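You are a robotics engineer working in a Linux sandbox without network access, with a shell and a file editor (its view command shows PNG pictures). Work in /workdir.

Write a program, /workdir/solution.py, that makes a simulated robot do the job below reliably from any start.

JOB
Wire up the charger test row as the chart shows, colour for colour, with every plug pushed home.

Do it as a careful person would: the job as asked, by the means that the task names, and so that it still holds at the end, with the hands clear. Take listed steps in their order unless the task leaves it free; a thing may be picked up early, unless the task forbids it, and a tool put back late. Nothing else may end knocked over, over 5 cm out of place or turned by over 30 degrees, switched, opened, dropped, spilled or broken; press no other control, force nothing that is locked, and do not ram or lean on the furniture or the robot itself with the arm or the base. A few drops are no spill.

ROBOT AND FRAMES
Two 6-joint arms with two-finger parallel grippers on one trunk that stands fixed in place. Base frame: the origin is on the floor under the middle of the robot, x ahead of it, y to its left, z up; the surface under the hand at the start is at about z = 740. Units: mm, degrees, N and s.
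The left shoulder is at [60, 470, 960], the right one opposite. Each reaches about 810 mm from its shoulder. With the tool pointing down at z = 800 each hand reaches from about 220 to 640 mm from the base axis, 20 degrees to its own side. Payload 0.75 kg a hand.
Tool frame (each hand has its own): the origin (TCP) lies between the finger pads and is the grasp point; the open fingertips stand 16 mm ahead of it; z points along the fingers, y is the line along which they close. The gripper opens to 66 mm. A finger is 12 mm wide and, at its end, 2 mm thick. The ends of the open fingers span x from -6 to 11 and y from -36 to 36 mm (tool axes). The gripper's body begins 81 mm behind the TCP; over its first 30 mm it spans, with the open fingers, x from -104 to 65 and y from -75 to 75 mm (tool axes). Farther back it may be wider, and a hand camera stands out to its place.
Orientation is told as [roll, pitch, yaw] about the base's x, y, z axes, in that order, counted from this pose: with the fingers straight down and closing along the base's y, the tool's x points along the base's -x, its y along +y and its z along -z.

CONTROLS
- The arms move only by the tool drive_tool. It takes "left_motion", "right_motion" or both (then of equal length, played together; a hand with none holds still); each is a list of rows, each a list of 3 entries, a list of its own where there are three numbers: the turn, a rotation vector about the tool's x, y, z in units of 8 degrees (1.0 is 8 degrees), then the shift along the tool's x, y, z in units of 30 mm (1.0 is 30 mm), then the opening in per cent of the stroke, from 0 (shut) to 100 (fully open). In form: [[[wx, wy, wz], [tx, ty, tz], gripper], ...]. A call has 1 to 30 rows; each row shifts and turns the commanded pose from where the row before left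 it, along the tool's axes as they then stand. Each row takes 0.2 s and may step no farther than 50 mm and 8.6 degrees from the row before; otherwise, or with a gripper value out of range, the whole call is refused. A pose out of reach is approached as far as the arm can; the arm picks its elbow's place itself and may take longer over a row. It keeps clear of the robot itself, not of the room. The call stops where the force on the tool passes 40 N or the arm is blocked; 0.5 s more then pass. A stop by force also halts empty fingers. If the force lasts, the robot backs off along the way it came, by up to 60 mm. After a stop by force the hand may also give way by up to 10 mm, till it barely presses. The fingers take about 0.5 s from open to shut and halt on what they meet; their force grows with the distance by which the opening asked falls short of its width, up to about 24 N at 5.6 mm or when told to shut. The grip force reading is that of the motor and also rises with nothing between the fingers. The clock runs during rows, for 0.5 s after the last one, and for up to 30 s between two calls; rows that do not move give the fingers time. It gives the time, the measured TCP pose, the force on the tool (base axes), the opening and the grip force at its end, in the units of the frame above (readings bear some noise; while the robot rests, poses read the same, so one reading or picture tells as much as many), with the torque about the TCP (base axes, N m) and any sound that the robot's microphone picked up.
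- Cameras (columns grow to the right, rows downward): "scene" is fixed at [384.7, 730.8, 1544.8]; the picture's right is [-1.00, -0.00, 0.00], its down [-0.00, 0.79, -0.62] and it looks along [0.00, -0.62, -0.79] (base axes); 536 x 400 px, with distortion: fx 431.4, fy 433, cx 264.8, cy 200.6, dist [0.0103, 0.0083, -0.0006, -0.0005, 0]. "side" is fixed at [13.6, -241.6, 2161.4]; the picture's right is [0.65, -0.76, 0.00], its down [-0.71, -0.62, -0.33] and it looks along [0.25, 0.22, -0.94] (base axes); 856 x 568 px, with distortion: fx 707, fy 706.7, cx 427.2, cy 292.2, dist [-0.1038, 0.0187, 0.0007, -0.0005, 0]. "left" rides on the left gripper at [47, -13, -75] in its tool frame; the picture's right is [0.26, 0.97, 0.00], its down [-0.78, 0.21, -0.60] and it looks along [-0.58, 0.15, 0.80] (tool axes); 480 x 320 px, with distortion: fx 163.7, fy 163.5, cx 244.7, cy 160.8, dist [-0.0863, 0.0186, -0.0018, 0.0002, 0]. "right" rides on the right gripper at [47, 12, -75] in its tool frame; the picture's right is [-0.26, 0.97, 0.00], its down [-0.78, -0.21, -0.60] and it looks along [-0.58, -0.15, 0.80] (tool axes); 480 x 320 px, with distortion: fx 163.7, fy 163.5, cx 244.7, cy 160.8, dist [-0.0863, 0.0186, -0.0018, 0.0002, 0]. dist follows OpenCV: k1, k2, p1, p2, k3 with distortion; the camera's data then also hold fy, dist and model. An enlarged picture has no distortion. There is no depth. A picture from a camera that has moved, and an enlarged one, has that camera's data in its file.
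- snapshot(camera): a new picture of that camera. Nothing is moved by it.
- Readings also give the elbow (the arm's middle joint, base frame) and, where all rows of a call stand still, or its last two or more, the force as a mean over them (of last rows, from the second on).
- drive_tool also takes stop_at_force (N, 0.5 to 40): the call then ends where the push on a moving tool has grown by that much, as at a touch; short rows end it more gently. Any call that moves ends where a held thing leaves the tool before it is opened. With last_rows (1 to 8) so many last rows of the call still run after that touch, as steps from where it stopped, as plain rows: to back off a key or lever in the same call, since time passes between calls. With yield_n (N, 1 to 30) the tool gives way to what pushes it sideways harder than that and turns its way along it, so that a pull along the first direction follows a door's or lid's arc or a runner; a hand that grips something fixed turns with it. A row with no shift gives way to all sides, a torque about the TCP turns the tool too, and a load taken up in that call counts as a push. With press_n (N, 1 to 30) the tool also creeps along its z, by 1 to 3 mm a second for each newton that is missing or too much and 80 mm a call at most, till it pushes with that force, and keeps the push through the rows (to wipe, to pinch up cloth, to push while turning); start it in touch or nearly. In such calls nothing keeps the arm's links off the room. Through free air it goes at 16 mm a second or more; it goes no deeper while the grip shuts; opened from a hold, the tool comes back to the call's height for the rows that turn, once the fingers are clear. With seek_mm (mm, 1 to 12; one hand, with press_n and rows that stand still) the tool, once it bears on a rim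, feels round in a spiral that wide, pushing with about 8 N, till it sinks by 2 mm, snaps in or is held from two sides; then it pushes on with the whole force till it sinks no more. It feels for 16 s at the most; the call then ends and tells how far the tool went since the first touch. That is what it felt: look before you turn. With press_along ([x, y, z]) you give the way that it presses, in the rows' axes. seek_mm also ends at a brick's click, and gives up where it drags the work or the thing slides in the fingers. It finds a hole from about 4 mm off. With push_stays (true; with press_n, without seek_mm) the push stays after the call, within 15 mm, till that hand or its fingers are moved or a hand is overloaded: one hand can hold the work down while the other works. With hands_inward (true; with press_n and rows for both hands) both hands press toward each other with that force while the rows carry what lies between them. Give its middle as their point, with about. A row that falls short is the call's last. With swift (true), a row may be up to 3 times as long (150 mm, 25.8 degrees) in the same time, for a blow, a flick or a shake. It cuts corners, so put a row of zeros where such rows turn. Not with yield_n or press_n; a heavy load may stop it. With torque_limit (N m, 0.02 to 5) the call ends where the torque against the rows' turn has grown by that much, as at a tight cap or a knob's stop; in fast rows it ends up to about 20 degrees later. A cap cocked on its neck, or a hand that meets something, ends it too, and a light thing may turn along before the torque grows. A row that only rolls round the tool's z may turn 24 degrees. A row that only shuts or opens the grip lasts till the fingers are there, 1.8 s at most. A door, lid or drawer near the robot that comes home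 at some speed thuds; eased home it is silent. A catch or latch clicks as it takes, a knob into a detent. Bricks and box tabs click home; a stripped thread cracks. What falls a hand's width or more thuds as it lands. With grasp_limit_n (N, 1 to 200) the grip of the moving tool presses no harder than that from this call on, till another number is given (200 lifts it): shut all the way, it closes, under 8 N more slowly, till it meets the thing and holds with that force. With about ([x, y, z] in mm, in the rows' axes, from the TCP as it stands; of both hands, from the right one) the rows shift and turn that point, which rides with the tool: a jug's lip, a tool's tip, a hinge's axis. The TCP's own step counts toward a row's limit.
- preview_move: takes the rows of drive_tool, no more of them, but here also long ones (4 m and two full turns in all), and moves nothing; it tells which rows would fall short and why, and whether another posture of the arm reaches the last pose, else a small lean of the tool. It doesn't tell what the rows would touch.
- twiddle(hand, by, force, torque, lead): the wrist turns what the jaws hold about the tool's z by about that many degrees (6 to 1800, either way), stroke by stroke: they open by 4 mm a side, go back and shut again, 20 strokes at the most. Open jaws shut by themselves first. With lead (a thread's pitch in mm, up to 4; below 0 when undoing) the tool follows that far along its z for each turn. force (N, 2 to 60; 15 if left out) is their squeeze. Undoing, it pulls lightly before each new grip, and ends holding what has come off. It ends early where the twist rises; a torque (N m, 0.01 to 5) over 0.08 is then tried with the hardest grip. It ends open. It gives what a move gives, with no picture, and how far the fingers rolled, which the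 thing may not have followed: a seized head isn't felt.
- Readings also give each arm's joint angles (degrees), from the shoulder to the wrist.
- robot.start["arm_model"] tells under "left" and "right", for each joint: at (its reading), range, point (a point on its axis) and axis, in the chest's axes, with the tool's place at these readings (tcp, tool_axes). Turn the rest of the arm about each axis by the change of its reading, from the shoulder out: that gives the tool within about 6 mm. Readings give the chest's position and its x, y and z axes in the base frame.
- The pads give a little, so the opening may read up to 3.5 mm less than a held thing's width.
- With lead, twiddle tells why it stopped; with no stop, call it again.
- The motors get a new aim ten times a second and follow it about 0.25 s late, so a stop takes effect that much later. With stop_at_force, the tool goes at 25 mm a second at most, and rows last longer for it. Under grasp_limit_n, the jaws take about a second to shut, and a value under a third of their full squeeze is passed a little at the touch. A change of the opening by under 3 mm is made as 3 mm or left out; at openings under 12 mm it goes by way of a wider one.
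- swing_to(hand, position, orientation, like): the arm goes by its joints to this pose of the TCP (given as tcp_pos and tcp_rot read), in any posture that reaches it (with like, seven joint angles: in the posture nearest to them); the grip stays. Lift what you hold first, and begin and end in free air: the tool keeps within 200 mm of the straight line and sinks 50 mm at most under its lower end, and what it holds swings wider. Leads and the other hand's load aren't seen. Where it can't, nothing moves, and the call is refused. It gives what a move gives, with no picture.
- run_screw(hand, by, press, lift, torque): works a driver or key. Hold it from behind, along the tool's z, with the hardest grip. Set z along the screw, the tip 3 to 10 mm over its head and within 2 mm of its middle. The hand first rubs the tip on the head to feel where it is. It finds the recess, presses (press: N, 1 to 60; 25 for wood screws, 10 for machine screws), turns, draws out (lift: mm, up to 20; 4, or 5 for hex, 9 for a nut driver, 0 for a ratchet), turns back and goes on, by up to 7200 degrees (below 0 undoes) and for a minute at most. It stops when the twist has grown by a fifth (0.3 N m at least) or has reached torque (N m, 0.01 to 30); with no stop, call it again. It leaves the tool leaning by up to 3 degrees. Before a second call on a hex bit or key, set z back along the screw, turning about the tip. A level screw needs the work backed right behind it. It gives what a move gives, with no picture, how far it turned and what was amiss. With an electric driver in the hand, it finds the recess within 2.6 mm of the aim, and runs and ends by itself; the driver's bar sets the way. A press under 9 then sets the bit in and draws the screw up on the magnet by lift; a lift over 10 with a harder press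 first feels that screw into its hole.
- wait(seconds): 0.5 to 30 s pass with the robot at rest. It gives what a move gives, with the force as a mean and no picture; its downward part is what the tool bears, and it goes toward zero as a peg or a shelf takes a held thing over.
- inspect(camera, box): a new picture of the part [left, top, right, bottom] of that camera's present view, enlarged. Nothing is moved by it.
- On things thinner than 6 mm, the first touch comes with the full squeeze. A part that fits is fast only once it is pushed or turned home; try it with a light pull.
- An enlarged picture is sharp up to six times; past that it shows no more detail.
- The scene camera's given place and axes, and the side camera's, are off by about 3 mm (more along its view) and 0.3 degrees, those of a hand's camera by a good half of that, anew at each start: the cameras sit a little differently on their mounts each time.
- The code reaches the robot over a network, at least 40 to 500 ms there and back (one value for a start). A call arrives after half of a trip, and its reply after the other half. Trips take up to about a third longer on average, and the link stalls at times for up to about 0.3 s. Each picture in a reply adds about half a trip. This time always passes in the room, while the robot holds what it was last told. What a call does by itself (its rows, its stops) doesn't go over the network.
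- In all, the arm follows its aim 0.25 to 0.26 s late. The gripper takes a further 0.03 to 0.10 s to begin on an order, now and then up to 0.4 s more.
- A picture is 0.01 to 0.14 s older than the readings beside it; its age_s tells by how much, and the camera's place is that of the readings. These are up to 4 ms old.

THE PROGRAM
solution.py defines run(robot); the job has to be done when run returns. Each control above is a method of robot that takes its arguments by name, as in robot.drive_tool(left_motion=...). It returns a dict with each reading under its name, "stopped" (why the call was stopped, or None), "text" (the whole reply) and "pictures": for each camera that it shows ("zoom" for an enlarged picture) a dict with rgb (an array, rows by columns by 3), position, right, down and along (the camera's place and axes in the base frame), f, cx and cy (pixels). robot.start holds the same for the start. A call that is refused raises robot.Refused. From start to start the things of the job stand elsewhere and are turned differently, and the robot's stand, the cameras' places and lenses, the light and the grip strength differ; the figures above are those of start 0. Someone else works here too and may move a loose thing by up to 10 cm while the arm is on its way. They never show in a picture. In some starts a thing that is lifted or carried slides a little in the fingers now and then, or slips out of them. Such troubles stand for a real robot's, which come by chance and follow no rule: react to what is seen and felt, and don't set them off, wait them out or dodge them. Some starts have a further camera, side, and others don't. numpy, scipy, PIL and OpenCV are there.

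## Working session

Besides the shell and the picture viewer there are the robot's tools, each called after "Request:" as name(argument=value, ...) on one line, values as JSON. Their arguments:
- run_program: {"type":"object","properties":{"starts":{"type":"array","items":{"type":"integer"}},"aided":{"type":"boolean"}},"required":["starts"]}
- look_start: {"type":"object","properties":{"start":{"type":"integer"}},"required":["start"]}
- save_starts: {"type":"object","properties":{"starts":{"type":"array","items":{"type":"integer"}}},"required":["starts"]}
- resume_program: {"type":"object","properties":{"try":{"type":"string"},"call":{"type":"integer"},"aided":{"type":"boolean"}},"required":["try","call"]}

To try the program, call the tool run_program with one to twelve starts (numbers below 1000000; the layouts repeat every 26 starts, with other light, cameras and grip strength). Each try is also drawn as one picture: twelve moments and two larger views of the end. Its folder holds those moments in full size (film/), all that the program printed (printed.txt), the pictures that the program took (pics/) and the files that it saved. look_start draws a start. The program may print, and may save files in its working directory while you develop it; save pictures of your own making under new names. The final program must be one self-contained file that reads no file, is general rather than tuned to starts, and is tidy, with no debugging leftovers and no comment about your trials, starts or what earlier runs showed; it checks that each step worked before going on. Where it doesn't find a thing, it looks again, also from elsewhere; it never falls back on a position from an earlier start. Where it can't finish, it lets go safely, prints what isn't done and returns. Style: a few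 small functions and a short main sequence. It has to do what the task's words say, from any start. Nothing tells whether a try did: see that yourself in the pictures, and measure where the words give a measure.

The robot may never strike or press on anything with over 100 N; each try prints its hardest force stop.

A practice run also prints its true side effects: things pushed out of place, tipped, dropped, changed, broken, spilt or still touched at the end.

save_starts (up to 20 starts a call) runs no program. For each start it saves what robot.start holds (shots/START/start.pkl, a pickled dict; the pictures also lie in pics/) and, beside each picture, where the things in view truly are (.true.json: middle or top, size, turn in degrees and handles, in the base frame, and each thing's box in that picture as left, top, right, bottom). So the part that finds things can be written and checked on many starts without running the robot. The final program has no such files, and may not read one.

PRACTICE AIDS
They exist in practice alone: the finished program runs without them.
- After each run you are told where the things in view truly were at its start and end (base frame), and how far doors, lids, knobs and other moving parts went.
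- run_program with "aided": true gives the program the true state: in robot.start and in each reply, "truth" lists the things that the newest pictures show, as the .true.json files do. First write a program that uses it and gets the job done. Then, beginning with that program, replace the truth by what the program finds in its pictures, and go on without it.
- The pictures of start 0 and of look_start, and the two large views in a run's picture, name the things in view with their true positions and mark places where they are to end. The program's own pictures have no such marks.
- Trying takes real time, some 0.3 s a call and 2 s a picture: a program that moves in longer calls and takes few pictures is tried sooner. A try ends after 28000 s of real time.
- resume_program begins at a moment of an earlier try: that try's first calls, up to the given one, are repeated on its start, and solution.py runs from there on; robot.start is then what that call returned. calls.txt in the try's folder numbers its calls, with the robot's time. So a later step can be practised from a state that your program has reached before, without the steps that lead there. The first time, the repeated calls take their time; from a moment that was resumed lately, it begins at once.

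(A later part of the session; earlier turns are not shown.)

```bash
cd /workdir && ls && cat build.sh && wc -l src/*.py && cat src/geo.py src/model.py
```

```text
D.pkl
F.pkl
P.pkl
__pycache__
a1.py
an8.py
an8b.py
an9.py
ba.py
base.py
build.sh
cal1.py
dbg.py
e1.py
e10.py
e2.py
e3.py
e4.py
e5.py
e6.py
e7.py
e8.py
e9.py
lib.py
libx.py
m.png
m_scene0.png
m_scene12.png
m_scene18.png
m_scene24.png
m_scene6.png
mont.py
old
ortho.py
pics
plot.py
reach.py
rows.pkl
rowv.py
runs
shots
solution.py
src
start0
t1.py
t2.py
t3.py
t4.py
trk.py
#!/bin/bash
# dev build (with logging) by default; "./build.sh final" strips the lines marked #D
cd /workdir; S="src/geo.py src/model.py src/vision.py src/arm.py src/job.py"
if [ "$1" = final ]; then cat $S | grep -v '#D$' > solution.py; else cat $S dbg.py "$@" > solution.py; fi
cat $S dbg.py libx.py | sed "s/LOG=open('o.txt','w')/LOG=sys.stdout/" > lib.py
python3 -m py_compile solution.py
  221 src/arm.py
  159 src/geo.py
  538 src/job.py
  172 src/model.py
  341 src/vision.py
 1431 total
from collections import Counter, namedtuple
from functools import lru_cache, partial
from itertools import combinations, product

import cv2
import numpy as np
from scipy.spatial import cKDTree
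from scipy.spatial.transform import Rotation

X, Y, Z = np.eye(3)
FINGERS_DOWN = np.diag([-1.0, 1.0, -1.0])


# ---------------------------------------------------------------- geometry

def unit(v):
    return v / (np.linalg.norm(v, axis=-1, keepdims=True) + 1e-12)


def turn(vector):
    return cv2.Rodrigues(np.array(vector, float))[0]


def euler(roll, pitch, yaw):
    roll, pitch, yaw = np.radians([roll, pitch, yaw])
    return turn(yaw * Z) @ turn(pitch * Y) @ turn(roll * X)


def pose(position=(0, 0, 0), axes=np.eye(3)):
    T = np.eye(4)
    T[:3, :3], T[:3, 3] = axes, position
    return T


def inverse(T):
    return pose(-T[:3, :3].T @ T[:3, 3], T[:3, :3].T)


def apply(T, points):
    return np.asarray(points, float) @ T[:3, :3].T + T[:3, 3]


def moved(T, step):
    """T after a shift (mm) and a turn (rad) in its own axes."""
    return T @ pose(step[:3], turn(step[3:]))


def between(A, B):
    """The step that moves A onto B."""
    D = inverse(A) @ B
    return np.r_[D[:3, 3], Rotation.from_matrix(D[:3, :3]).as_rotvec()]


def raised(T, height):
    return pose(height * Z) @ T


def lying(x, y, yaw, z=6.0):
    return pose([x, y, z], euler(0, 0, yaw))


def heading(T):
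    """The yaw of a frame, going by its y axis."""
    return np.degrees(np.arctan2(-T[0, 1], T[1, 1]))


def distance(a, b):
    return np.linalg.norm(np.subtract(a, b))


def wrapped(degrees):
    return (degrees + 180) % 360 - 180


def spread(shift, degrees):
    """Covariance of a step from its standard deviations."""
    return np.diag(np.r_[shift * np.ones(3), np.radians(degrees) * np.ones(3)] ** 2)


def corners(low, high):
    return np.array(list(product(*zip(low, high))), float)


def crosses(origins, directions, low, high):
    """Which rays pass through a box."""
    t = np.stack([low - origins, high - origins]) / np.where(abs(directions) < 1e-9, 1e-9, directions)
    enter, leave = t.min(0).max(-1), t.max(0).min(-1)
    return (enter < leave) & (leave > 0)


def gap_to(points, low, high):
    """How far the nearest of the points is outside a box."""
    return np.maximum(low - points, points - high).max(1).min(initial=np.inf)


class Chain:
    """Kinematics of one arm, with angles in degrees."""
    JOINTS = [0, 1, 3, 4, 5, 6]

    def __init__(self, start, side):
        model = start['arm_model'][side]
        chest = np.array(start['chest position'], float)
        self.limits = np.array(model['range'])[self.JOINTS]
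        self.points = np.array(model['point'])[self.JOINTS] + chest
        self.axes = unit(np.array(model['axis'])[self.JOINTS])
        self.tool = pose(model['tcp'] + chest, Rotation.from_matrix(np.transpose(model['tool_axes'])).as_matrix())
        self.start = np.array(model['at'])[self.JOINTS]
        links = self.links(-self.start)
        self.points = np.array([apply(L, p) for L, p in zip(links, self.points)])
        self.axes = np.round([L[:3, :3] @ a for L, a in zip(links, self.axes)])
        self.tool = links[-1] @ self.tool
        self.signs = self.axes.sum(1)

    def links(self, q):
        T, out = np.eye(4), []
        for axis, point, angle in zip(self.axes, self.points, np.radians(q)):
            R = turn(axis * angle)
            T = T @ pose(point - R @ point, R)
            out.append(T)
        return out

    def forward(self, q):
        return self.links(q)[-1] @ self.tool

    def solve(self, T):
        """Elbow-up joint angles for a tool pose, or None if the arm is too short."""
        shoulder, elbow, wrist = self.points[[1, 2, 4]]
        hand = T @ inverse(self.tool)
        d = apply(hand, wrist) - shoulder
        upper, fore = elbow - shoulder, wrist - elbow
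        a, b, c = (np.linalg.norm(v) for v in (upper, fore, d))
        if not abs(a - b) + 1 < c < a + b:
            return None
        lean = np.arctan2(np.hypot(d[0], d[1]), d[2]) - np.arccos((a * a + c * c - b * b) / (2 * a * c))
        bend = np.pi - np.arccos((a * a + b * b - c * c) / (2 * a * b))
        q1, q2 = np.arctan2(d[1], d[0]), lean - np.arctan2(upper[0], upper[2])
        q3 = lean + bend - np.arctan2(fore[0], fore[2]) - q2
        W = (turn(q1 * Z) @ turn((q2 + q3) * Y)).T @ hand[:3, :3]
        return np.degrees([q1, q2, q3, np.arctan2(W[1, 2], W[0, 2]), np.arccos(np.clip(W[2, 2], -1, 1)),
                           np.arctan2(W[2, 1], -W[2, 0])]) * self.signs

    def allows(self, q):
        inside = np.all(q > self.limits[:, 0] + 1.5) and np.all(q < self.limits[:, 1] - 1.5)
        return inside and q[2] > 22 and q[4] > 10 and abs(q[3]) < 130

    def line(self, start, end, pace):
        """Joint angles along a straight line that turns the tool about the vertical the way the joints can."""
        A, middle, B = (self.forward(q) for q in (start, (start + end) / 2, end))
        swing = wrapped(heading(middle) - heading(A)) + wrapped(heading(B) - heading(middle))
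        rest = between(A, pose(axes=euler(0, 0, -swing)) @ B)[3:]
        angle = np.hypot(swing, np.degrees(np.linalg.norm(rest)))
        count = int(max(distance(A[:3, 3], B[:3, 3]) / pace, angle / 7)) + 1
        qs = [start]
        for t in np.arange(1, count + 1) / count:
            axes = euler(0, 0, t * swing) @ A[:3, :3] @ turn(t * rest)
            q = end if t == 1 else self.solve(pose(A[:3, 3] + t * (B[:3, 3] - A[:3, 3]), axes))
            if q is not None and self.allows(q):
                qs += list(np.linspace(qs[-1], q, int(abs(q - qs[-1]).max() / 14) + 2)[1:])
        return qs[1:]


# ---------------------------------------------------------------- the things of the job
# Everything is placed in the row's frame: the origin is on the bench under the middle
# of the front faces, x runs into the boxes, y to the left and z up.

PITCH = 159.5
STATIONS = (2 * PITCH, 0.0, -2 * PITCH)
SUPPLY, METER = PITCH, -PITCH
STATION_SIZE = (70.6, 53.2, 80.1)       # depth, half width, height
CASE_SIZE = (86.0, 90.3, 78.1)
BOXES = [(np.array([0, y - w, 0]), np.array([d, y + w, h]))
         for ys, (d, w, h) in ((STATIONS, STATION_SIZE), ((SUPPLY, METER), CASE_SIZE)) for y in ys]
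BENCH_HEIGHT = 740.0
STAND = (np.array([-400.0, -900, 800]), np.array([181.0, 900, 832]))      # the robot's own slab, base frame


def station_dc(number):
    return 0.0, STATIONS[number - 1] + 27, 29.9


def station_usb(number):
    return 0.0, STATIONS[number - 1] - 27, 68.0


def case_socket(middle, place):
    return 0.0, middle + 100 - 40 * place, 33.9


CHART = {
    'red': (station_dc(1), case_socket(SUPPLY, 1)),
    'yellow': (case_socket(SUPPLY, 2), station_dc(2)),
    'green': (case_socket(SUPPLY, 3), station_dc(3)),
    'black': (case_socket(SUPPLY, 4), case_socket(METER, 1)),
    'blue': (station_usb(1), case_socket(METER, 2)),
    'white': (station_usb(2), case_socket(METER, 3)),
    'orange': (case_socket(METER, 4), station_usb(3)),
}
USB = ('blue', 'white', 'orange')

# A plug's frame: the origin in the middle of its body, x toward the tip.
BODY = 13.0                             # half length of the body
TIP = 23.0
CORD = 2.2                              # a cord's radius


def half_size(colour):
    return np.array([BODY, 9.0 if colour in USB else 6.0, 6.0])


def seated(socket, roll=0.0):
    """The pose of a plug that is home."""
    return pose(socket - BODY * X, euler(roll, 0, 0))


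TONES = {name: np.array(rgb, float) for name, rgb in {
    'wood': (190, 165, 120), 'shade': (112, 96, 68), 'grain': (165, 125, 95), 'hole': (60, 50, 40),
    'grey': (125, 135, 150), 'cream': (200, 195, 180),
    'red': (190, 66, 60), 'yellow': (216, 188, 52), 'green': (62, 142, 78), 'black': (48, 47, 46),
    'blue': (58, 98, 178), 'white': (215, 215, 213), 'orange': (228, 124, 55)}.items()}
LEADS = list(CHART)

# The hand in tool axes, as convex parts. A finger's y counts outward from its pad.
FINGER = [np.array([(s * x, y, z) for s in (1, -1) for x, y, z in part], float) for part in (
    [(6.2, 0.8, 16.3), (6.2, 2.8, 16.3), (6, 2.5, -48), (12.5, 22, -14), (12, 20, -48)],
    [(12.5, 10, -20), (12.5, 20, -14), (12.5, 29, -15), (12.5, 36, -21), (12.5, 37, -32), (12.5, 5, -48)],
    [(12, 5, -40), (12, 36, -34), (14, 6, -68), (14, 40, -68)])]
HOUSING = [corners(low, high) for low, high in (
    ((-28, -75, -111), (28, 75, -81)), ((-104, -30, -130), (65, 30, -81)), ((20, -30, -90), (60, 30, -68)))]


def fingers(opening):
    return [(part + opening / 2 * Y) * [1, s, 1] for part in FINGER for s in (1, -1)]


@lru_cache
def hand_points(opening):
    return np.array([a + t * (b - a) for part in fingers(opening) + HOUSING
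                     for a, b in combinations(part, 2) for t in np.linspace(0, 1, 5)])


def row_edges():
    """Points on the row's sharp edges. Each has a tangent, a direction across it, the normal
    of its face, the step in log colour across it, a side that must be unseen, and a weight."""
    edges, none = [], np.zeros(3)

    def step(a, b):
        return np.log(TONES[b] / TONES[a])

    def line(a, b, across, normal, change, gap, unseen=none, weight=1.0):
        a, b = np.array(a, float), np.array(b, float)
        count = max(2, int(np.linalg.norm(b - a) / gap))
        for t in (np.arange(count) + 0.5) / count:
            edges.append((a + t * (b - a), unit(b - a), across, normal, change, unseen, weight))

    def ring(middle, radius, change, count):
        for angle in np.arange(count) * 2 * np.pi / count:
            out = np.cos(angle) * Y + np.sin(angle) * Z
            edges.append((middle + radius * out, np.cross(X, out), out, -X, change, none, 1.0))

    def slot(middle, change):
        for s in (1, -1):
            line(middle + 2.9 * s * Z - 6 * Y, middle + 2.9 * s * Z + 6 * Y, s * Z, -X, change, 2.5)
            line(middle + 6.7 * s * Y - 2 * Z, middle + 6.7 * s * Y + 2 * Z, s * Y, -X, change, 1.3)

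    depth, half, top = STATION_SIZE
    for number, y in enumerate(STATIONS, 1):
        for z, below, above in ((19.5, 'wood', 'black'), (42.8, 'black', 'grain'), (57.7, 'grain', 'white')):
            line([0, y - half + 3, z], [0, y + half - 3, z], Z, -X, step(below, above), 6)
            for s in (1, -1):
                line([3, y + s * half, z], [depth - 3, y + s * half, z], Z, s * Y, step(below, above), 8)
        ring(station_dc(number), 7.15, step('white', 'black'), 16)
        ring(station_dc(number), 4.95, step('black', 'white'), 12)
        slot(station_usb(number), step('hole', 'white'))
        rim = step('white', 'wood')
        for s in (1, -1):
            side = y + s * (half - 0.3)
            line([0.6, side, 22], [0.6, side, 41], s * Y, -X, step('black', 'wood'), 4, s * Y, 0.3)
            line([4, side, top - 0.5], [depth - 4, side, top - 0.5], s * Y, Z, rim, 8, s * Y, 0.3)
        line([depth - 0.5, y - half + 4, top - 0.5], [depth - 0.5, y + half - 4, top - 0.5], X, Z, rim, 8, X, 0.3)
    depth, half, top = CASE_SIZE
    for y, tone in ((SUPPLY, 'grey'), (METER, 'cream')):
        for place in (1, 2, 3, 4):
            if y == SUPPLY or place == 1:
                ring(case_socket(y, place), 3.3, step('hole', tone), 16)
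            else:
                slot(case_socket(y, place), step('hole', tone))
        hue = step('wood', tone) - step('wood', tone).mean()
        line([0, y - half + 5, 2.3], [0, y + half - 5, 2.3], Z, -X, hue, 6, weight=0.4)
        for s in (1, -1):
            side = y + s * (half - 0.5)
            line([1, side, 7], [1, side, top - 5], s * Y, -X, -hue, 8, s * Y, 0.2)
    return [np.array(column, float) for column in zip(*edges)]


ROW_EDGES = row_edges()


def row_outline(eye, around=(0, 0, 0), radius=np.inf):
    points, tangents, across, normals, steps, unseen, weights = ROW_EDGES
    sight = unit(eye - points)
    seen = ((sight * normals).sum(1) > 0.15) & ((sight * unseen).sum(1) <= 0)
    seen &= np.linalg.norm(points - around, axis=1) < radius
    for low, high in BOXES:
        seen &= ~crosses(points + 2 * normals, sight, low, high)
    return points[seen], tangents[seen], across[seen], weights[seen], steps[seen]


def plug_outline(eye, colour, rounding=2.0):
    """Points on the silhouette of a plug's rounded body and strain relief."""
    half = half_size(colour)
    core, axes, found = half - rounding, np.eye(3), []
    for k in range(3):
        i, j = (k + 1) % 3, (k + 2) % 3
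        for a, b in product((1, -1), repeat=2):
            middle = a * core[i] * axes[i] + b * core[j] * axes[j]
            out = unit(np.cross(axes[k], eye - middle))
            out *= np.sign(a * out[i] + b * out[j])
            if min(a * out[i], b * out[j]) >= 0:
                found += [(middle + t * axes[k] + rounding * out, axes[k], out)
                          for t in np.linspace(-core[k], core[k], 10 if k == 0 else 8)]
    body = len(found)
    for s, x in product((1, -1), np.linspace(-22, -14.5, 5)):
        out = s * unit(np.cross(X, eye))
        found.append((x * X + (3.9 + 0.1 * (x + BODY)) * out, unit(X + 0.1 * out), out))
    points, tangents, across = (np.array(column) for column in zip(*found))
    sight = unit(eye - points)
    relief = np.arange(len(points)) >= body
    behind = crosses(points - 60 * sight, sight, -half - 0.5, half + 0.5)
    under = crosses(points - 60 * sight, sight, np.array([-30, -3.6, -3.6]), np.array([-BODY - 1, 3.6, 3.6]))
    keep = np.where(relief, ~behind, ~under)
    return points[keep], tangents[keep], across[keep], np.where(relief, 0.5, 1.0)[keep], None
```

```bash
cd /workdir && cat src/vision.py
```

```text
# ---------------------------------------------------------------- pictures

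def sample(image, uv):
    flat = np.asarray(uv, np.float32).reshape(-1, uv.shape[-2], 2)
    values = cv2.remap(image, flat, None, cv2.INTER_LINEAR)
    return values.reshape(uv.shape[:-1] + image.shape[2:])


def tone_features(rgb):
    """Two log chromas and a down-weighted log brightness."""
    r, g, b = np.moveaxis(np.log(np.maximum(rgb, 0) + 12), -1, 0)
    return np.stack([r - g, b - g, 0.3 * (r + g + b) / 3], -1)


def tone_gaps(rgb):
    """How far colours are from each lead's and, last, from the bare bench's."""
    features = tone_features(rgb)
    gaps = [np.linalg.norm(features - tone_features(TONES[name]), axis=-1) for name in (*LEADS, 'wood', 'shade')]
    return np.array(gaps[:-2] + [np.minimum(*gaps[-2:])])


class View:
    """An undistorted picture, balanced on the bench's wood. pose is the camera's in the row's frame."""

    def __init__(self, picture, gains=1.0, balance=True):
        self.f, self.centre = picture['f'], np.array([picture['cx'], picture['cy']])
        axes = np.transpose([picture['right'], picture['down'], picture['along']])
        self.told = pose(picture['position'], Rotation.from_matrix(axes).as_matrix())
        self.pose = self.told
        rgb = cv2.GaussianBlur(np.asarray(picture['rgb'], np.float32), (0, 0), 0.6)
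        self.gains = np.ones(3) * gains
        few = rgb[::4, ::4].reshape(-1, 3)
        for tolerance in (0.2, 0.08) if balance else ():
            gap = tone_features(few * self.gains) - tone_features(TONES['wood'])
            wood = (np.hypot(gap[:, 0], gap[:, 1]) < tolerance) & (abs(gap[:, 2]) < 0.18)
            if wood.mean() > 0.1:
                self.gains = TONES['wood'] / np.median(few[wood], axis=0)
        self.rgb = (rgb * self.gains).astype(np.float32)
        self.clear = np.zeros(rgb.shape[:2], np.float32)
        self.clear[2:-2, 2:-2] = 1

    def pixels(self, points):
        """Where points given in the camera's axes show."""
        return self.f * points[..., :2] / np.maximum(points[..., 2:], 1) + self.centre

    def hide(self, points, margin=0):
        """Leave out the hull of points given in the camera's axes."""
        hull = cv2.convexHull(np.round(self.pixels(points)).astype(np.int32))
        cv2.fillConvexPoly(self.clear, hull, 0)
        if margin >= 1:
            cv2.polylines(self.clear, [hull], True, 0, int(2 * margin))

    def shows(self, uv):
        return sample(self.clear, uv) > 0.99

    def likeness(self, colour):
        """For each pixel, 0 to 1: how much nearer it is to a lead's colour than to any other."""
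        gaps = tone_gaps(self.rgb)
        own, other = gaps[LEADS.index(colour)], np.delete(gaps, LEADS.index(colour), 0).min(0)
        return np.clip(0.5 + 1.5 * (other - own) / (other + own + 1e-6), 0, 1).astype(np.float32)


Fit = namedtuple('Fit', 'pose covariance found share')


def lay_out(view, eye, outline):
    """An outline as a camera at eye sees it: its points in the camera's axes, pixels and normals."""
    points, tangents, across, weights, steps = outline(eye[:3, 3])
    local = apply(inverse(eye), points)
    uv = view.pixels(local)
    normals = unit(view.pixels(local + 0.1 * tangents @ eye[:3, :3]) - uv)[:, ::-1] * [1, -1]
    normals *= np.sign(((view.pixels(local + 0.1 * across @ eye[:3, :3]) - uv) * normals).sum(1))[:, None]
    return local, uv, normals, weights, steps


def edge_profiles(view, uv, normals, offsets, steps, likeness):
    """Edge strength along each normal: by the expected colour step, or by leaving a plug's colour."""
    def at(image, shift):
        return sample(image, uv[:, None] + (offsets + shift)[None, :, None] * normals[:, None])

    change = (at(view.rgb, 0.8) - at(view.rgb, -0.8)) / (0.5 * (at(view.rgb, 2.5) + at(view.rgb, -2.5)) + 15)
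    if likeness is None:
        strength = (change * steps[:, None]).sum(2) / (steps ** 2).sum(1)[:, None]
        return strength * (at(view.clear, 2) * at(view.clear, -2) > 0.99)
    strength = np.linalg.norm(change, axis=2) * np.clip(at(likeness, -2.5) - at(likeness, 2.5), 0, 1)
    return strength * (at(view.clear, -2) > 0.99)


def strongest(profiles, offsets):
    i = np.clip(profiles.argmax(1), 1, len(offsets) - 2)
    a, b, c = (profiles[np.arange(len(i)), i + k] for k in (-1, 0, 1))
    place = offsets[i] + (offsets[1] - offsets[0]) * np.clip((a - c) / np.minimum(2 * (a - 2 * b + c), -1e-9), -0.5, 0.5)
    return place, b * ((b >= a) & (b >= c) & (a > 0) & (c > 0))


def fit_edges(view, outline, guess, covariance, reaches, slack, likeness=None, start=None):
    """Move the camera's pose in a thing's frame until the thing's outline lies on the picture's edges.
    reaches are the search distances in pixels, slack is the model's error in mm."""
    eye, prior = guess if start is None else start, np.linalg.inv(covariance)
    for reach in reaches:
        local, uv, normals, weights, steps = lay_out(view, eye, outline)
        seen = (local[:, 2] > 20) & view.shows(uv - 2 * normals) if len(uv) else np.zeros(0, bool)
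        if seen.sum() < 8:
            return Fit(guess, covariance, 0, 0.0)
        local, uv, normals, weights = local[seen], uv[seen], normals[seen], weights[seen]
        offsets = np.arange(-reach - 0.5, reach + 0.6, 0.5)
        profiles = edge_profiles(view, uv, normals, offsets, None if steps is None else steps[seen], likeness)
        gaps, strength = strongest(profiles * np.exp(-0.2 * (offsets / reach) ** 2), offsets)
        noise = np.hypot(0.5, slack * view.f / local[:, 2])
        trust = weights * np.clip(strength / 0.2, 0, 1) ** 2 * (strength > 0.05) / noise ** 2
        sight = local / local[:, 2:]
        slope = np.c_[normals, -(normals * sight[:, :2]).sum(1)] * view.f / local[:, 2:]
        J = -np.c_[slope, np.cross(local, slope)]
        step, pull = np.zeros(6), prior @ between(eye, guess)
        for _ in range(6):
            w = trust / (1 + ((gaps - J @ step) / (reach / 4)) ** 2)
            information = J.T @ (J * w[:, None]) + prior
            step = np.linalg.solve(information, J.T @ (w * gaps) + pull)
        eye = moved(eye, step)
    good = (strength > 0.05) & (abs(gaps - J @ step) < 0.6 + noise / 2)
    return Fit(eye, np.linalg.inv(information), int(good.sum()), float(good.mean()))


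def swing_search(view, eye, span):
    """The camera's pose, turned by up to span degrees, that lays most of the row's edges on the picture's."""
    local, uv, normals, weights, steps = lay_out(view, eye, row_outline)
    near = (local[:, 2] > 20) & np.all(abs(uv - view.centre) < 2 * view.f, axis=1)
    if near.sum() < 20:
        return eye
    local, normals, steps = local[near], normals[near], steps[near] / (steps[near] ** 2).sum(1)[:, None]
    grid = np.radians(np.linspace(-span, span, 2 * int(np.radians(span) * view.f / 2 + 1) + 1))
    turns = Rotation.from_rotvec(np.stack(np.meshgrid(grid, grid, grid[::2]), -1).reshape(-1, 3)).as_matrix()
    log = np.log(cv2.GaussianBlur(view.rgb, (0, 0), 1.0) + 15)
    clear = cv2.erode(view.clear, np.ones((5, 5)))[..., None]
    gradient = [cv2.Sobel(log, -1, *order) / 8 * clear for order in ((1, 0), (0, 1))]
    scores = []
    for chunk in np.array_split(turns, len(turns) // 500 + 1):
        gx, gy = ((sample(g, view.pixels(local @ chunk)) * steps).sum(2) for g in gradient)
        along, aside = gx * normals[:, 0] + gy * normals[:, 1], gx * normals[:, 1] - gy * normals[:, 0]
        scores.append(np.clip(along - abs(aside), -0.02, 0.1).sum(1))
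    return eye @ pose(axes=turns[np.concatenate(scores).argmax()])


def carried(covariance, T):
    """The covariance of steps in a frame's axes, told for the frame that lies at T in it."""
    R, (x, y, z) = T[:3, :3].T, T[:3, 3]
    A = np.block([[R, R @ np.array([[0, z, -y], [-z, 0, x], [y, -x, 0]])], [np.zeros((3, 3)), R]])
    return A @ covariance @ A.T


def fit_plug(view, colour, guess, covariance, reach):
    """Refine a plug's pose in the camera's frame. covariance is in the plug's axes, reach in mm."""
    pixels = max(3.0, reach * view.f / guess[2, 3])
    fit = fit_edges(view, partial(plug_outline, colour=colour), inverse(guess), carried(covariance, inverse(guess)),
                    np.r_[pixels, np.geomspace(pixels, 2.5, 6), 2.5], 0.15, view.likeness(colour))
    return fit._replace(pose=inverse(fit.pose), covariance=carried(fit.covariance, inverse(fit.pose)))


def grid(corner, axes, size, cell):
    """Points of a level grid: rows run against x and columns against y from a corner, in these axes."""
    down, across = np.meshgrid(*((np.arange(int(s / cell)) + 0.5) * cell for s in size), indexing='ij')
    return corner - down[..., None] * axes[:, 0] - across[..., None] * axes[:, 1]


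def colours_at(view, points, margin=0):
    """The colours of points, and which of them show at least margin pixels clear of the fingers."""
    local = apply(inverse(view.pose), points)
    uv = view.pixels(local)
    clear = view.clear.copy()
    clear[2:-2, 2:-2] = cv2.erode(clear[2:-2, 2:-2], np.ones((2 * margin + 1,) * 2))
    return sample(view.rgb, uv), (sample(clear, uv) > 0.99) & (local[..., 2] > 20)


def hidden(points, sight, row, obstacles):
    """Which points have the stand or an obstacle in their line of sight."""
    blocked = crosses(apply(row, points), sight @ row[:3, :3].T, STAND[0], STAND[1] + 4)
    near = points[:, 0] > -130
    for low, high in obstacles:
        blocked[near] |= crosses(points[near], sight[near], low - 1, high + 1)
    return blocked


def find_row(view, cell=2.5):
    """Match the boxes' pale tops and their print in a view whose pose is in the base frame."""
    x, y = np.meshgrid(100 - np.arange(cell / 2, 110, cell), 390 - np.arange(cell / 2, 780, cell), indexing='ij')
    tops, ink = np.zeros((2,) + x.shape, np.float32)
    for low, high in BOXES:
        tops[(x > low[0]) & (x < high[0]) & (y > low[1]) & (y < high[1])] = 1
    for middle in STATIONS:
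        ink[(abs(np.hypot(y - middle, x - 35) - 24) < 0.7 * cell) | ((abs(y - middle) < 7) & (abs(x - 35) < 12))] = 1
    for middle in (SUPPLY, METER):
        ink[(abs(y - middle) < 70) & ((abs(x - 61) < 14) | (abs(x - 21) < 7))] = 1
    best = (-1.0, None)
    for yaw in np.arange(-20, 20.1, 1.5):
        axes = euler(0, 0, yaw)
        corner = axes @ [850, 650, BENCH_HEIGHT + 79]
        rgb, seen = colours_at(view, grid(corner, axes, (550, 1300), cell))
        log = np.log(rgb + 8)
        pale = np.clip(log[..., 2] - log[..., 0], -0.45, -0.1) * seen - 0.45 * ~seen
        light = log.mean(2)
        dark = np.minimum(cv2.morphologyEx(light, cv2.MORPH_CLOSE, np.ones((7, 7))) - light, 0.6) * (pale > -0.3)
        score = sum(cv2.matchTemplate(np.float32(image), pattern, cv2.TM_CCOEFF_NORMED)
                    for image, pattern in ((pale, tops), (cv2.blur(np.float32(dark), (3, 3)), ink)))
        _, peak, _, (j, i) = cv2.minMaxLoc(score)
        if peak > best[0]:
            best = (peak, pose(corner - axes @ [i * cell + 100, j * cell + 390, 79], axes))
    return best


BARE = len(LEADS)


def colour_mixes():
    """Labels and colours, relative to the wood's, of the leads in light, shade and glare, and of their blurred rims."""
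    mixes = [(BARE, np.full(3, light)) for light in (0.6, 0.8, 1.0, 1.1)]
    for label, colour in enumerate(LEADS):
        tone = TONES[colour]
        for look in (tone, tone * (1 if colour == 'white' else 0.7), 0.75 * tone + 64):
            mixes += [(label if share > (0.7 if colour == 'black' else 0.4) else BARE, 1 + share * (look / TONES['wood'] - 1))
                      for share in (0.15, 0.33, 0.5, 0.65, 0.8, 1)]
    return (np.array(column) for column in zip(*mixes))


def lead_labels(rgb, seen):
    """Which lead, or BARE, each seen cell of a view from above shows."""
    ratio = rgb / TONES['wood']
    light = ratio.mean(2)
    wood = seen & (np.ptp(ratio, axis=2) < 0.2 * light) & (light > 0.45)
    light[~wood] = np.median(light[wood]) if wood.any() else 1
    level = cv2.medianBlur(np.uint8(np.minimum(100 * light, 255)), 21) / 100
    labels, mixes = colour_mixes()
    dimmed = np.eye(3) - 0.7 / 3
    return labels[cKDTree(mixes @ dimmed).query(ratio[seen] / level[seen, None] @ dimmed)[1]]


class Bench:
    """A map of the bench top: the lead that each cell last showed, and whether it may have changed since."""
    CELL, CORNER = 1.5, np.array([120, 606, 6.0])
    POINTS = grid(CORNER, np.eye(3), (423, 1212), CELL)

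    def __init__(self, row):
        x, y = self.POINTS[..., 0], self.POINTS[..., 1]
        self.open = ((x < -3) | (abs(y) > BOXES[0][1][1] + 3)) & (apply(row, self.POINTS)[..., 0] > STAND[1][0] - 14)
        self.cells = np.full(x.shape, BARE)
        self.stale = self.open.copy()
        self.mistaken = []

    def within(self, point, radius):
        return np.linalg.norm(self.POINTS[..., :2] - point[:2], axis=2) < radius

    def paint(self, view, row, obstacles):
        rgb, seen = colours_at(view, self.POINTS, int(view.f / 40))
        seen &= self.open
        sight = unit(view.pose[:3, 3] - self.POINTS[seen])
        seen[seen] = (sight[:, 2] > 0.6) & ~hidden(self.POINTS[seen], sight, row, obstacles)
        self.cells[seen] = lead_labels(rgb, seen)
        self.stale[seen] = False

    def disturb(self, colour, point):
        """Note that a lead has been taken from a place, which may have moved anything."""
        self.cells[self.within(point, 45) & self.own(colour)] = BARE
        self.stale, self.mistaken = self.open.copy(), []

    def stalest(self, colour=None):
        """The place most worth a look, along a lead if one is given. None if all is known."""
        stale = cv2.morphologyEx(np.uint8(self.stale), cv2.MORPH_OPEN, np.ones((7, 7)))
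        worth = cv2.blur(np.float32(stale), (161, 81)) * stale
        if colour:
            known = self.own(colour) | self.within(np.mean(CHART[colour], axis=0), 30)
            worth /= 1 + (cv2.distanceTransform(np.uint8(~known), cv2.DIST_L2, 3) * self.CELL / 40) ** 2
        else:
            worth *= (abs(self.POINTS[..., 1]) < 500) * (1 + self.POINTS[..., 1] / 700)
        return self.POINTS.reshape(-1, 3)[worth.argmax()] if worth.any() else None

    def shares(self, mask, places, xs, ys):
        """For each place (x, y, yaw), the mean of a mask over a lattice of points laid there."""
        places = np.atleast_2d(places)
        lattice = np.array([complex(x, y) for x in xs for y in ys])
        at = (places[:, 0] + 1j * places[:, 1])[:, None] + np.exp(1j * np.radians(places[:, 2:])) * lattice
        uv = np.stack([self.CORNER[1] - at.imag, self.CORNER[0] - at.real], -1) / self.CELL - 0.5
        return sample(np.float32(mask), uv).mean(1)

    def own(self, colour):
        return self.cells == LEADS.index(colour)

    def foreign(self, colour):
        """The cells of other leads, without specks and rims."""
        others = np.uint8(~self.own(colour) & (self.cells != BARE))
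        return cv2.morphologyEx(others, cv2.MORPH_OPEN, np.ones((2, 2)))

    def plugs(self, colour):
        """Poses of the patches of a colour that are shaped like a plug with its cord, the best first."""
        own, half = np.float32(self.own(colour)), half_size(colour)[1]
        mass, soft = (cv2.GaussianBlur(own, (0, 0), size / self.CELL) for size in (5, 1.2))
        cord, covered = cv2.dilate(own, np.ones((3, 3))), self.foreign(colour)
        inside = np.linspace(-11, 11, 6), (1.5 - half, 0, half - 1.5)
        found = []
        for peak in self.POINTS[(mass > 0.5) & (mass == cv2.dilate(mass, np.ones((15, 15))))][:40]:
            places = np.array(list(product(*(p + np.arange(-6, 7, 2) for p in peak[:2]), range(0, 360, 10))))
            body = self.shares(soft + 0.6 * covered, places, *inside)
            tail = self.shares(np.maximum(cord, 0.4 * covered), places, np.linspace(-36, -18, 7), [0])
            halo = self.shares(soft, places, (-32, -24, -8, 0, 8), (-half - 5, half + 5))
            nose = self.shares(soft, places, (27, 31, 35), (-6, -3, 0, 3, 6))
            scores = body + 0.4 * tail - 0.6 * halo - 0.9 * nose - 0.1 * self.shares(soft, places, (17, 20), (-6, 0, 6))
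            found.append((scores.max(), lying(*places[scores.argmax()])))
        plugs = []
        for score, plug in sorted(found, key=lambda match: -match[0]):
            taken = [other[:3, 3] for other in plugs] + [place for name, place in self.mistaken if name == colour]
            if score > 0.95 and all(distance(plug[:3, 3], place) > 16 for place in taken):
                plugs.append(plug)
        self.scores = sorted((round(float(f[0]), 2) for f in found), reverse=True)  #D
        return plugs

    def clutter(self, colour, plug, along=0.0):
        """The share of the fingers' way to a plug that cords and other plugs take up."""
        place, half = (*plug[:2, 3], heading(plug)), half_size(colour)[1]
        xs, beside = along + np.linspace(-8, 8, 9), np.arange(half + 4, half + 11, 2)
        foreign, far = self.foreign(colour), beside[2:]
        return (self.shares(foreign, place, xs, np.linspace(2 - half, half - 2, 7))[0]
                + self.shares(foreign, place, xs, np.r_[beside, -beside])[0]
                + 0.5 * self.shares(self.own(colour), place, xs, np.r_[far, -far])[0]) / 2

    def cord_pieces(self, colour):
        """Poses of straight pieces of a lead's cord."""
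        own, pieces = self.own(colour), []
        depth = cv2.distanceTransform(np.uint8(own), cv2.DIST_L2, 3)
        for point in self.POINTS[own & (depth == cv2.dilate(depth, np.ones((3, 3)))) & (depth < 3)]:
            if all(distance(point, other[:3, 3]) > 15 for other in pieces):
                places = [(*point[:2], yaw) for yaw in range(-90, 90, 6)]
                along = self.shares(depth, places, np.linspace(-14, 14, 15), [0])
                if self.shares(own, places[along.argmax()], np.linspace(-14, 14, 15), [0])[0] > 0.9:
                    pieces.append(lying(*places[along.argmax()], CORD))
        return pieces

    def lost_end(self, colour):
        """Where a lead whose plug can't be made out most likely ends: at a doubtful patch, or far from its sockets."""
        doubtful = [place for name, place in self.mistaken if name == colour]
        points = [piece[:3, 3] for piece in self.cord_pieces(colour)] + [np.array(CHART[colour][0])]
        return doubtful[0] if doubtful else max(points, key=lambda point: distance(point, np.mean(CHART[colour], axis=0)))
```

```bash
cd /workdir && cat src/arm.py; cat src/dbg.py 2>/dev/null || cat dbg.py
```

```text
# ---------------------------------------------------------------- the robot

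class Calibration:
    """A Kalman filter over the row's place and, for each arm, its joint offsets and camera mount."""

    def __init__(self, row):
        arm = np.r_[0.6, 0.6, 0.8, 2.0, 1.5, 2.0, [1.7] * 3, np.radians([0.2] * 3)]
        self.x = np.r_[row[:3, 3], heading(row), np.zeros(24)]
        self.P = np.diag(np.r_[9, 9, 2, 0.8, arm, arm] ** 2)

    @staticmethod
    def split(x, side):
        first = 4 if side == 'left' else 16
        return pose(x[:3], euler(0, 0, x[3])), x[first:first + 6], x[first + 6:first + 12]

    def camera(self, arm, view, x):
        row, offsets, mount = self.split(x, arm.side)
        error = arm.chain.forward(arm.joints + offsets) @ inverse(arm.chain.forward(arm.joints))
        return inverse(row) @ moved(error @ view.told, mount)

    def update(self, arm, view, span=0.0):
        """Fit the row in a view of this arm's camera, and learn from the fit if it is sound."""
        guess = view.pose
        A = np.transpose([between(guess, self.camera(arm, view, self.x + 0.001 * e)) / 0.001 for e in np.eye(28)])
        S = A @ self.P @ A.T + spread(0.5, 0.15)
        reach = max(3.0, view.f / 60)
        fit = fit_edges(view, row_outline, guess, S, np.r_[reach, np.geomspace(reach, 2, 5)], 0.6,
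                        start=swing_search(view, guess, span) if span else None)
        step = between(guess, fit.pose)
        weight = np.linalg.inv(S)
        if fit.found < 20 or fit.share < 0.4 or step @ weight @ step > 30:
            return None
        gain = self.P @ A.T @ weight
        self.x = self.x + gain @ step
        self.P = self.P - gain @ (S - fit.covariance) @ gain.T + 1e-4 * np.diag(np.diag(self.P))
        view.pose = fit.pose
        return fit

    def centre(self, arm, point):
        """Learn that a point given in the camera's axes lies midway between the fingers."""
        def aside(x):
            return apply(moved(arm.mount, self.split(x, arm.side)[2]), point)[1]

        A = np.array([(aside(self.x + 0.001 * e) - aside(self.x)) / 0.001 for e in np.eye(28)])
        gain = self.P @ A / (A @ self.P @ A + 0.4)
        self.x, self.P = self.x - gain * aside(self.x), self.P - np.outer(gain, A @ self.P)


class Setback(Exception):
    """A step that did not work. The hand lets go and the step is planned anew."""


class Arm:
    """One arm with its camera. Poses are true ones in the row's frame unless they are called read."""
    PLAY = np.array([0.15, 0.85, 0.5, 0.25, 0.25, 0.2])       # half the friction dead band of each joint
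    SAFE = 112.0                                              # a height of the TCP that clears everything

    def __init__(self, robot, side, calibration):
        self.robot, self.side, self.calibration = robot, side, calibration
        self.chain = Chain(robot.start, side)
        self.sounds = ''
        self.note(robot.start)
        self.aim, self.grip = self.read, 66.0
        self.lens = robot.start['pictures'][side]
        first = View(self.lens)
        self.gains = first.gains
        self.mount = inverse(self.chain.forward(self.chain.start)) @ first.told

    def note(self, reply):
        self.reply = reply
        self.read = pose(reply[self.side + '_tcp_pos'], euler(*reply[self.side + '_tcp_rot']) @ FINGERS_DOWN)
        self.joints = np.array(reply[self.side + '_joint angles'])[Chain.JOINTS]
        self.opening = reply[self.side + '_opening']
        self.force = np.array(reply[self.side + '_ft_force'])
        self.sounds += str(reply.get('heard', ''))

    @property
    def errors(self):
        return self.calibration.split(self.calibration.x, self.side)

    @property
    def tool(self):
        row, offsets, _ = self.errors
        error = self.chain.forward(self.joints + offsets) @ inverse(self.chain.forward(self.joints))
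        return inverse(row) @ error @ self.read

    @property
    def camera(self):
        """The camera's pose in the tool's frame."""
        return moved(self.mount, self.errors[2])

    def solve(self, T):
        """The joint readings for a pose, or None where it is beyond the arm or near a singularity."""
        row, offsets, _ = self.errors
        q = self.chain.solve(row @ T)
        return q - offsets if q is not None and self.chain.allows(q - offsets) else None

    def strain(self, T):
        """0 for an easy posture, more toward the limits."""
        q = self.solve(T)
        if q is None:
            return np.inf
        limits = np.maximum(0, np.maximum(self.chain.limits[:, 0] - q, q - self.chain.limits[:, 1]) + 14).sum() / 8
        return limits + max(0, 55 - q[2]) / 14 + max(0, 25 - q[4]) / 8

    def drive(self, reads, pace=45.0):
        """Play read poses in rows of at most pace mm. Raises a Setback if something stops the hand."""
        rows, aims = [], [self.aim]
        for T in reads:
            start, whole = aims[-1], between(aims[-1], T)
            count = int(max(np.linalg.norm(whole[:3]) / pace, np.degrees(np.linalg.norm(whole[3:])) / 8.4)) + 1
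            aims += [moved(start, whole * (i + 1) / count) for i in range(count)]
        for a, b in zip(aims, aims[1:]):
            step = between(a, b)
            rows.append([(np.degrees(step[3:]) / 8).tolist(), (step[:3] / 30).tolist(), self.grip / 0.66])
        for first in range(0, len(rows), 30):
            self.note(self.robot.drive_tool(**{self.side + '_motion': rows[first:first + 30]}))
            if self.reply['stopped']:
                self.aim = self.read
                log('STOP', self.side, self.reply['stopped'], self.tool[:3, 3])  #D
                raise Setback(self.reply['stopped'])
            if 'reach' in self.reply['text']: log('SHORT', [l[l.index('reach') - 80:][:200] for l in self.reply['text'].split('\n') if 'reach' in l])  #D
        self.aim = aims[-1]
        rec_drive(self)  #D

    def move(self, *goals, pace=40.0):
        """Go through poses on straight lines, as far as the arm's reach allows that."""
        qs = [self.chain.solve(self.aim)]
        for goal in goals:
            q = self.solve(goal)
            if q is not None:
                qs += self.chain.line(qs[-1], q, pace)
        if q is None:
            raise Setback('out of reach')
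        self.drive([self.chain.forward(q) for q in qs[1:] + qs[-1:]])
        read = self.chain.solve(self.read)
        self.aim = self.chain.forward(read + np.clip(qs[-1] - read, -1.3 * self.PLAY, 1.3 * self.PLAY))

    def above(self, T):
        return raised(T, max(0, self.SAFE - T[2, 3]))

    def travel(self, goal, pace=40.0):
        """Go to a pose, over the top unless it is close by."""
        step = between(self.tool, goal)
        if distance(self.tool[:2, 3], goal[:2, 3]) < 25 and np.linalg.norm(step[3:]) < 0.3:
            self.move(goal, pace=pace / 2)
        else:
            self.move(self.above(self.tool), self.above(goal), goal, pace=pace)

        self.grip = float(opening)
        self.drive([self.aim] * 4)

    def look(self, point=None, zoom=1.0, balance=False):
        """A picture, enlarged around a point of the row's frame, with the fingers masked."""
        size = np.array(self.lens['rgb'].shape[1::-1])
        middle = size / 2
        if point is not None:
            local = apply(inverse(self.tool @ self.camera), point)
            ray = local[:2] / max(local[2], 1)
            k1, k2 = self.lens['dist'][:2]
            r2 = min(ray @ ray, 4)
            middle = self.lens['f'] * ray * (1 + k1 * r2 + k2 * r2 ** 2) + [self.lens['cx'], self.lens['cy']]
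        half = size / zoom / 2
        middle = np.clip(middle, half, size - half)
        box = [int(round(v)) for v in np.r_[middle - half, middle + half]]
        reply = self.robot.inspect(camera=self.side, box=box)
        view = View(reply['pictures']['zoom'], self.gains, balance)
        self.gains = view.gains
        view.pose = self.calibration.camera(self, view, self.calibration.x)
        for part in fingers(self.opening):
            view.hide(apply(inverse(self.camera), part), view.f / 160)
        return view


class Glide:
    """Fine moves of a point of the tool. The wrist rests, while each of the three big joints
    is aimed past its friction, whose share is learnt from step to step."""

    def __init__(self, arm, point, goal, offset):
        """Start with the point at an offset from where the goal pose has it."""
        self.arm, self.point = arm, point
        self.lead, self.way = np.zeros(3), np.zeros(3)
        self.head_for(goal)
        q = self.joints.copy()
        q[:3] += np.linalg.solve(self.slopes(q), offset)
        row, offsets, _ = arm.errors
        arm.travel(inverse(row) @ arm.chain.forward(q + offsets), pace=30)
        if distance(self.error, offset) > 25:
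            raise Setback('the hand is held back')

    def head_for(self, goal):
        self.target, self.joints = apply(goal, self.point), self.arm.solve(goal)
        if self.joints is None:
            raise Setback('out of reach')

    @property
    def error(self):
        return apply(self.arm.tool, self.point) - self.target

    @property
    def push(self):
        """How far the aim leads the point beyond what friction needs, in mm."""
        return self.slopes(self.arm.joints) @ self.lead

    def slopes(self, q):
        places = np.array([apply(self.arm.chain.forward(q + 0.01 * e), self.point) for e in np.eye(4, 6, -1)])
        return self.arm.errors[0][:3, :3].T @ (places[1:] - places[0]).T / 0.01

    def reading(self):
        return (self.arm.chain.solve(self.arm.read)[:3] + self.arm.joints[:3]) / 2

    def step(self, shift, gain=0.4):
        wanted = np.linalg.solve(self.slopes(self.arm.joints), shift)
        self.way = np.where(abs(wanted) > 0.03, np.sign(wanted), self.way)
        goal = self.reading() + wanted
        aim = np.r_[goal + self.lead + self.way * Arm.PLAY[:3], self.joints[3:]]
        self.arm.drive([self.arm.chain.forward(aim)], pace=max(1.5, np.linalg.norm(shift) / 2))
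        self.lead = np.clip(self.lead + gain * (goal - self.reading()), -4, 4)


import pickle, time, sys
np.set_printoptions(precision=2, suppress=True, linewidth=200)
LOG=open('o.txt','w'); NPIC=[0]; T0=time.time()
def log(*a): print(*a,file=LOG,flush=True)
def rpyof(T): return Rotation.from_matrix(T[:3,:3]).as_euler('xyz',degrees=True).round(1)
def pp(T): return f'{T[:3,3].round(1)} {rpyof(T)}'
def brief(a): return [l for l in a.reply['text'].split('\n') if not l.startswith(('left','right','chest','time'))]
def overlay(view,items,k=1):
    im=np.clip(view.rgb[:,:,::-1],0,255).astype(np.uint8).copy()
    im=cv2.resize(im,None,fx=k,fy=k,interpolation=cv2.INTER_CUBIC)
    cs,_=cv2.findContours(cv2.resize((view.clear>0).astype(np.uint8),None,fx=k,fy=k,interpolation=0),cv2.RETR_LIST,cv2.CHAIN_APPROX_NONE); cv2.drawContours(im,cs,-1,(255,255,0),1)
    for eye,outline,col in items:
        local,uv,*_=lay_out(view,eye,outline)
        for u,z in zip(uv,local[:,2]):
            if z>20 and abs(u).max()<3000: cv2.circle(im,tuple(np.round((u+.5)*k-.5).astype(int)),1,col,-1)
    return im
def show(view,name,row=False,plug=None):
    it=[(view.pose,row_outline,(0,255,0))] if row else []
    if plug: it.append((inverse(plug[1]),partial(plug_outline,colour=plug[0]),(255,0,255)))
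    NPIC[0]+=1; cv2.imwrite(f'd{NPIC[0]:03d}_{name}.jpg',overlay(view,it)); log(f'    [d{NPIC[0]:03d}]')
def mapimage(b):
    pal=np.array([TONES[c][::-1] for c in LEADS]+[TONES['wood'][::-1]*0.7],np.uint8); im=pal[b.cells.astype(int)].copy(); im[b.stale&(b.cells==BARE)]=(70,95,105); im[~b.open]=(40,60,70)
    for c in LEADS:
        for p in b.plugs(c):
            u=[tuple(int(v) for v in ((b.CORNER-q)[1::-1]/b.CELL)) for q in (p[:3,3],apply(p,35*X))]; cv2.arrowedLine(im,*u,(255,0,255),1,tipLength=0.3)
    return im
def showmap(cell):
    NPIC[0]+=1; cv2.imwrite(f'd{NPIC[0]:03d}_map.png',mapimage(cell.bench)); log(f'    [d{NPIC[0]:03d}] map',{c:len(cell.bench.plugs(c)) for c in LEADS})
def final_pictures(robot,cell):
    showmap(cell)
    for c in ('side','scene'):
        p=robot.start['pictures'].get(c)
        if p is None: continue
        V=View(p); u=V.pixels(apply(inverse(V.told)@cell.row,corners((-200,-400,0),(20,400,70)))); s=np.array(p['rgb'].shape[1::-1])
        box=np.r_[np.clip(u.min(0),0,s),np.clip(u.max(0),0,s)]
        cv2.imwrite(f'end_{c}.jpg',robot.inspect(camera=c,box=[int(x) for x in box])['pictures']['zoom']['rgb'][:,:,::-1])


REC={'views':[], 'drives':[], 'n':0}
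def record(robot):
    for name in ('drive_tool','inspect','snapshot','wait','preview_move','swing_to'):
        def wrap(f):
            def g(*a,**k):
                REC['n']+=1
                return f(*a,**k)
            return g
        try: setattr(robot,name,wrap(getattr(robot,name)))
        except Exception as e: log('norec',name,e)
def rec_view(arm,view,tag):
    REC['views'].append(dict(n=REC['n'],side=arm.side,pose=view.pose,gains=view.gains,opening=arm.opening,camera=arm.camera,row=arm.errors[0],tag=tag,tool=arm.tool))
def rec_drive(arm):
    r=arm.reply; s=arm.side
    REC['drives'].append((s,arm.chain.solve(arm.aim),arm.joints,r[s+'_ft_force'],r[s+'_moment'],r['time'],arm.opening))
def rec_save():
    pickle.dump(REC,open('rec.pkl','wb'))
```

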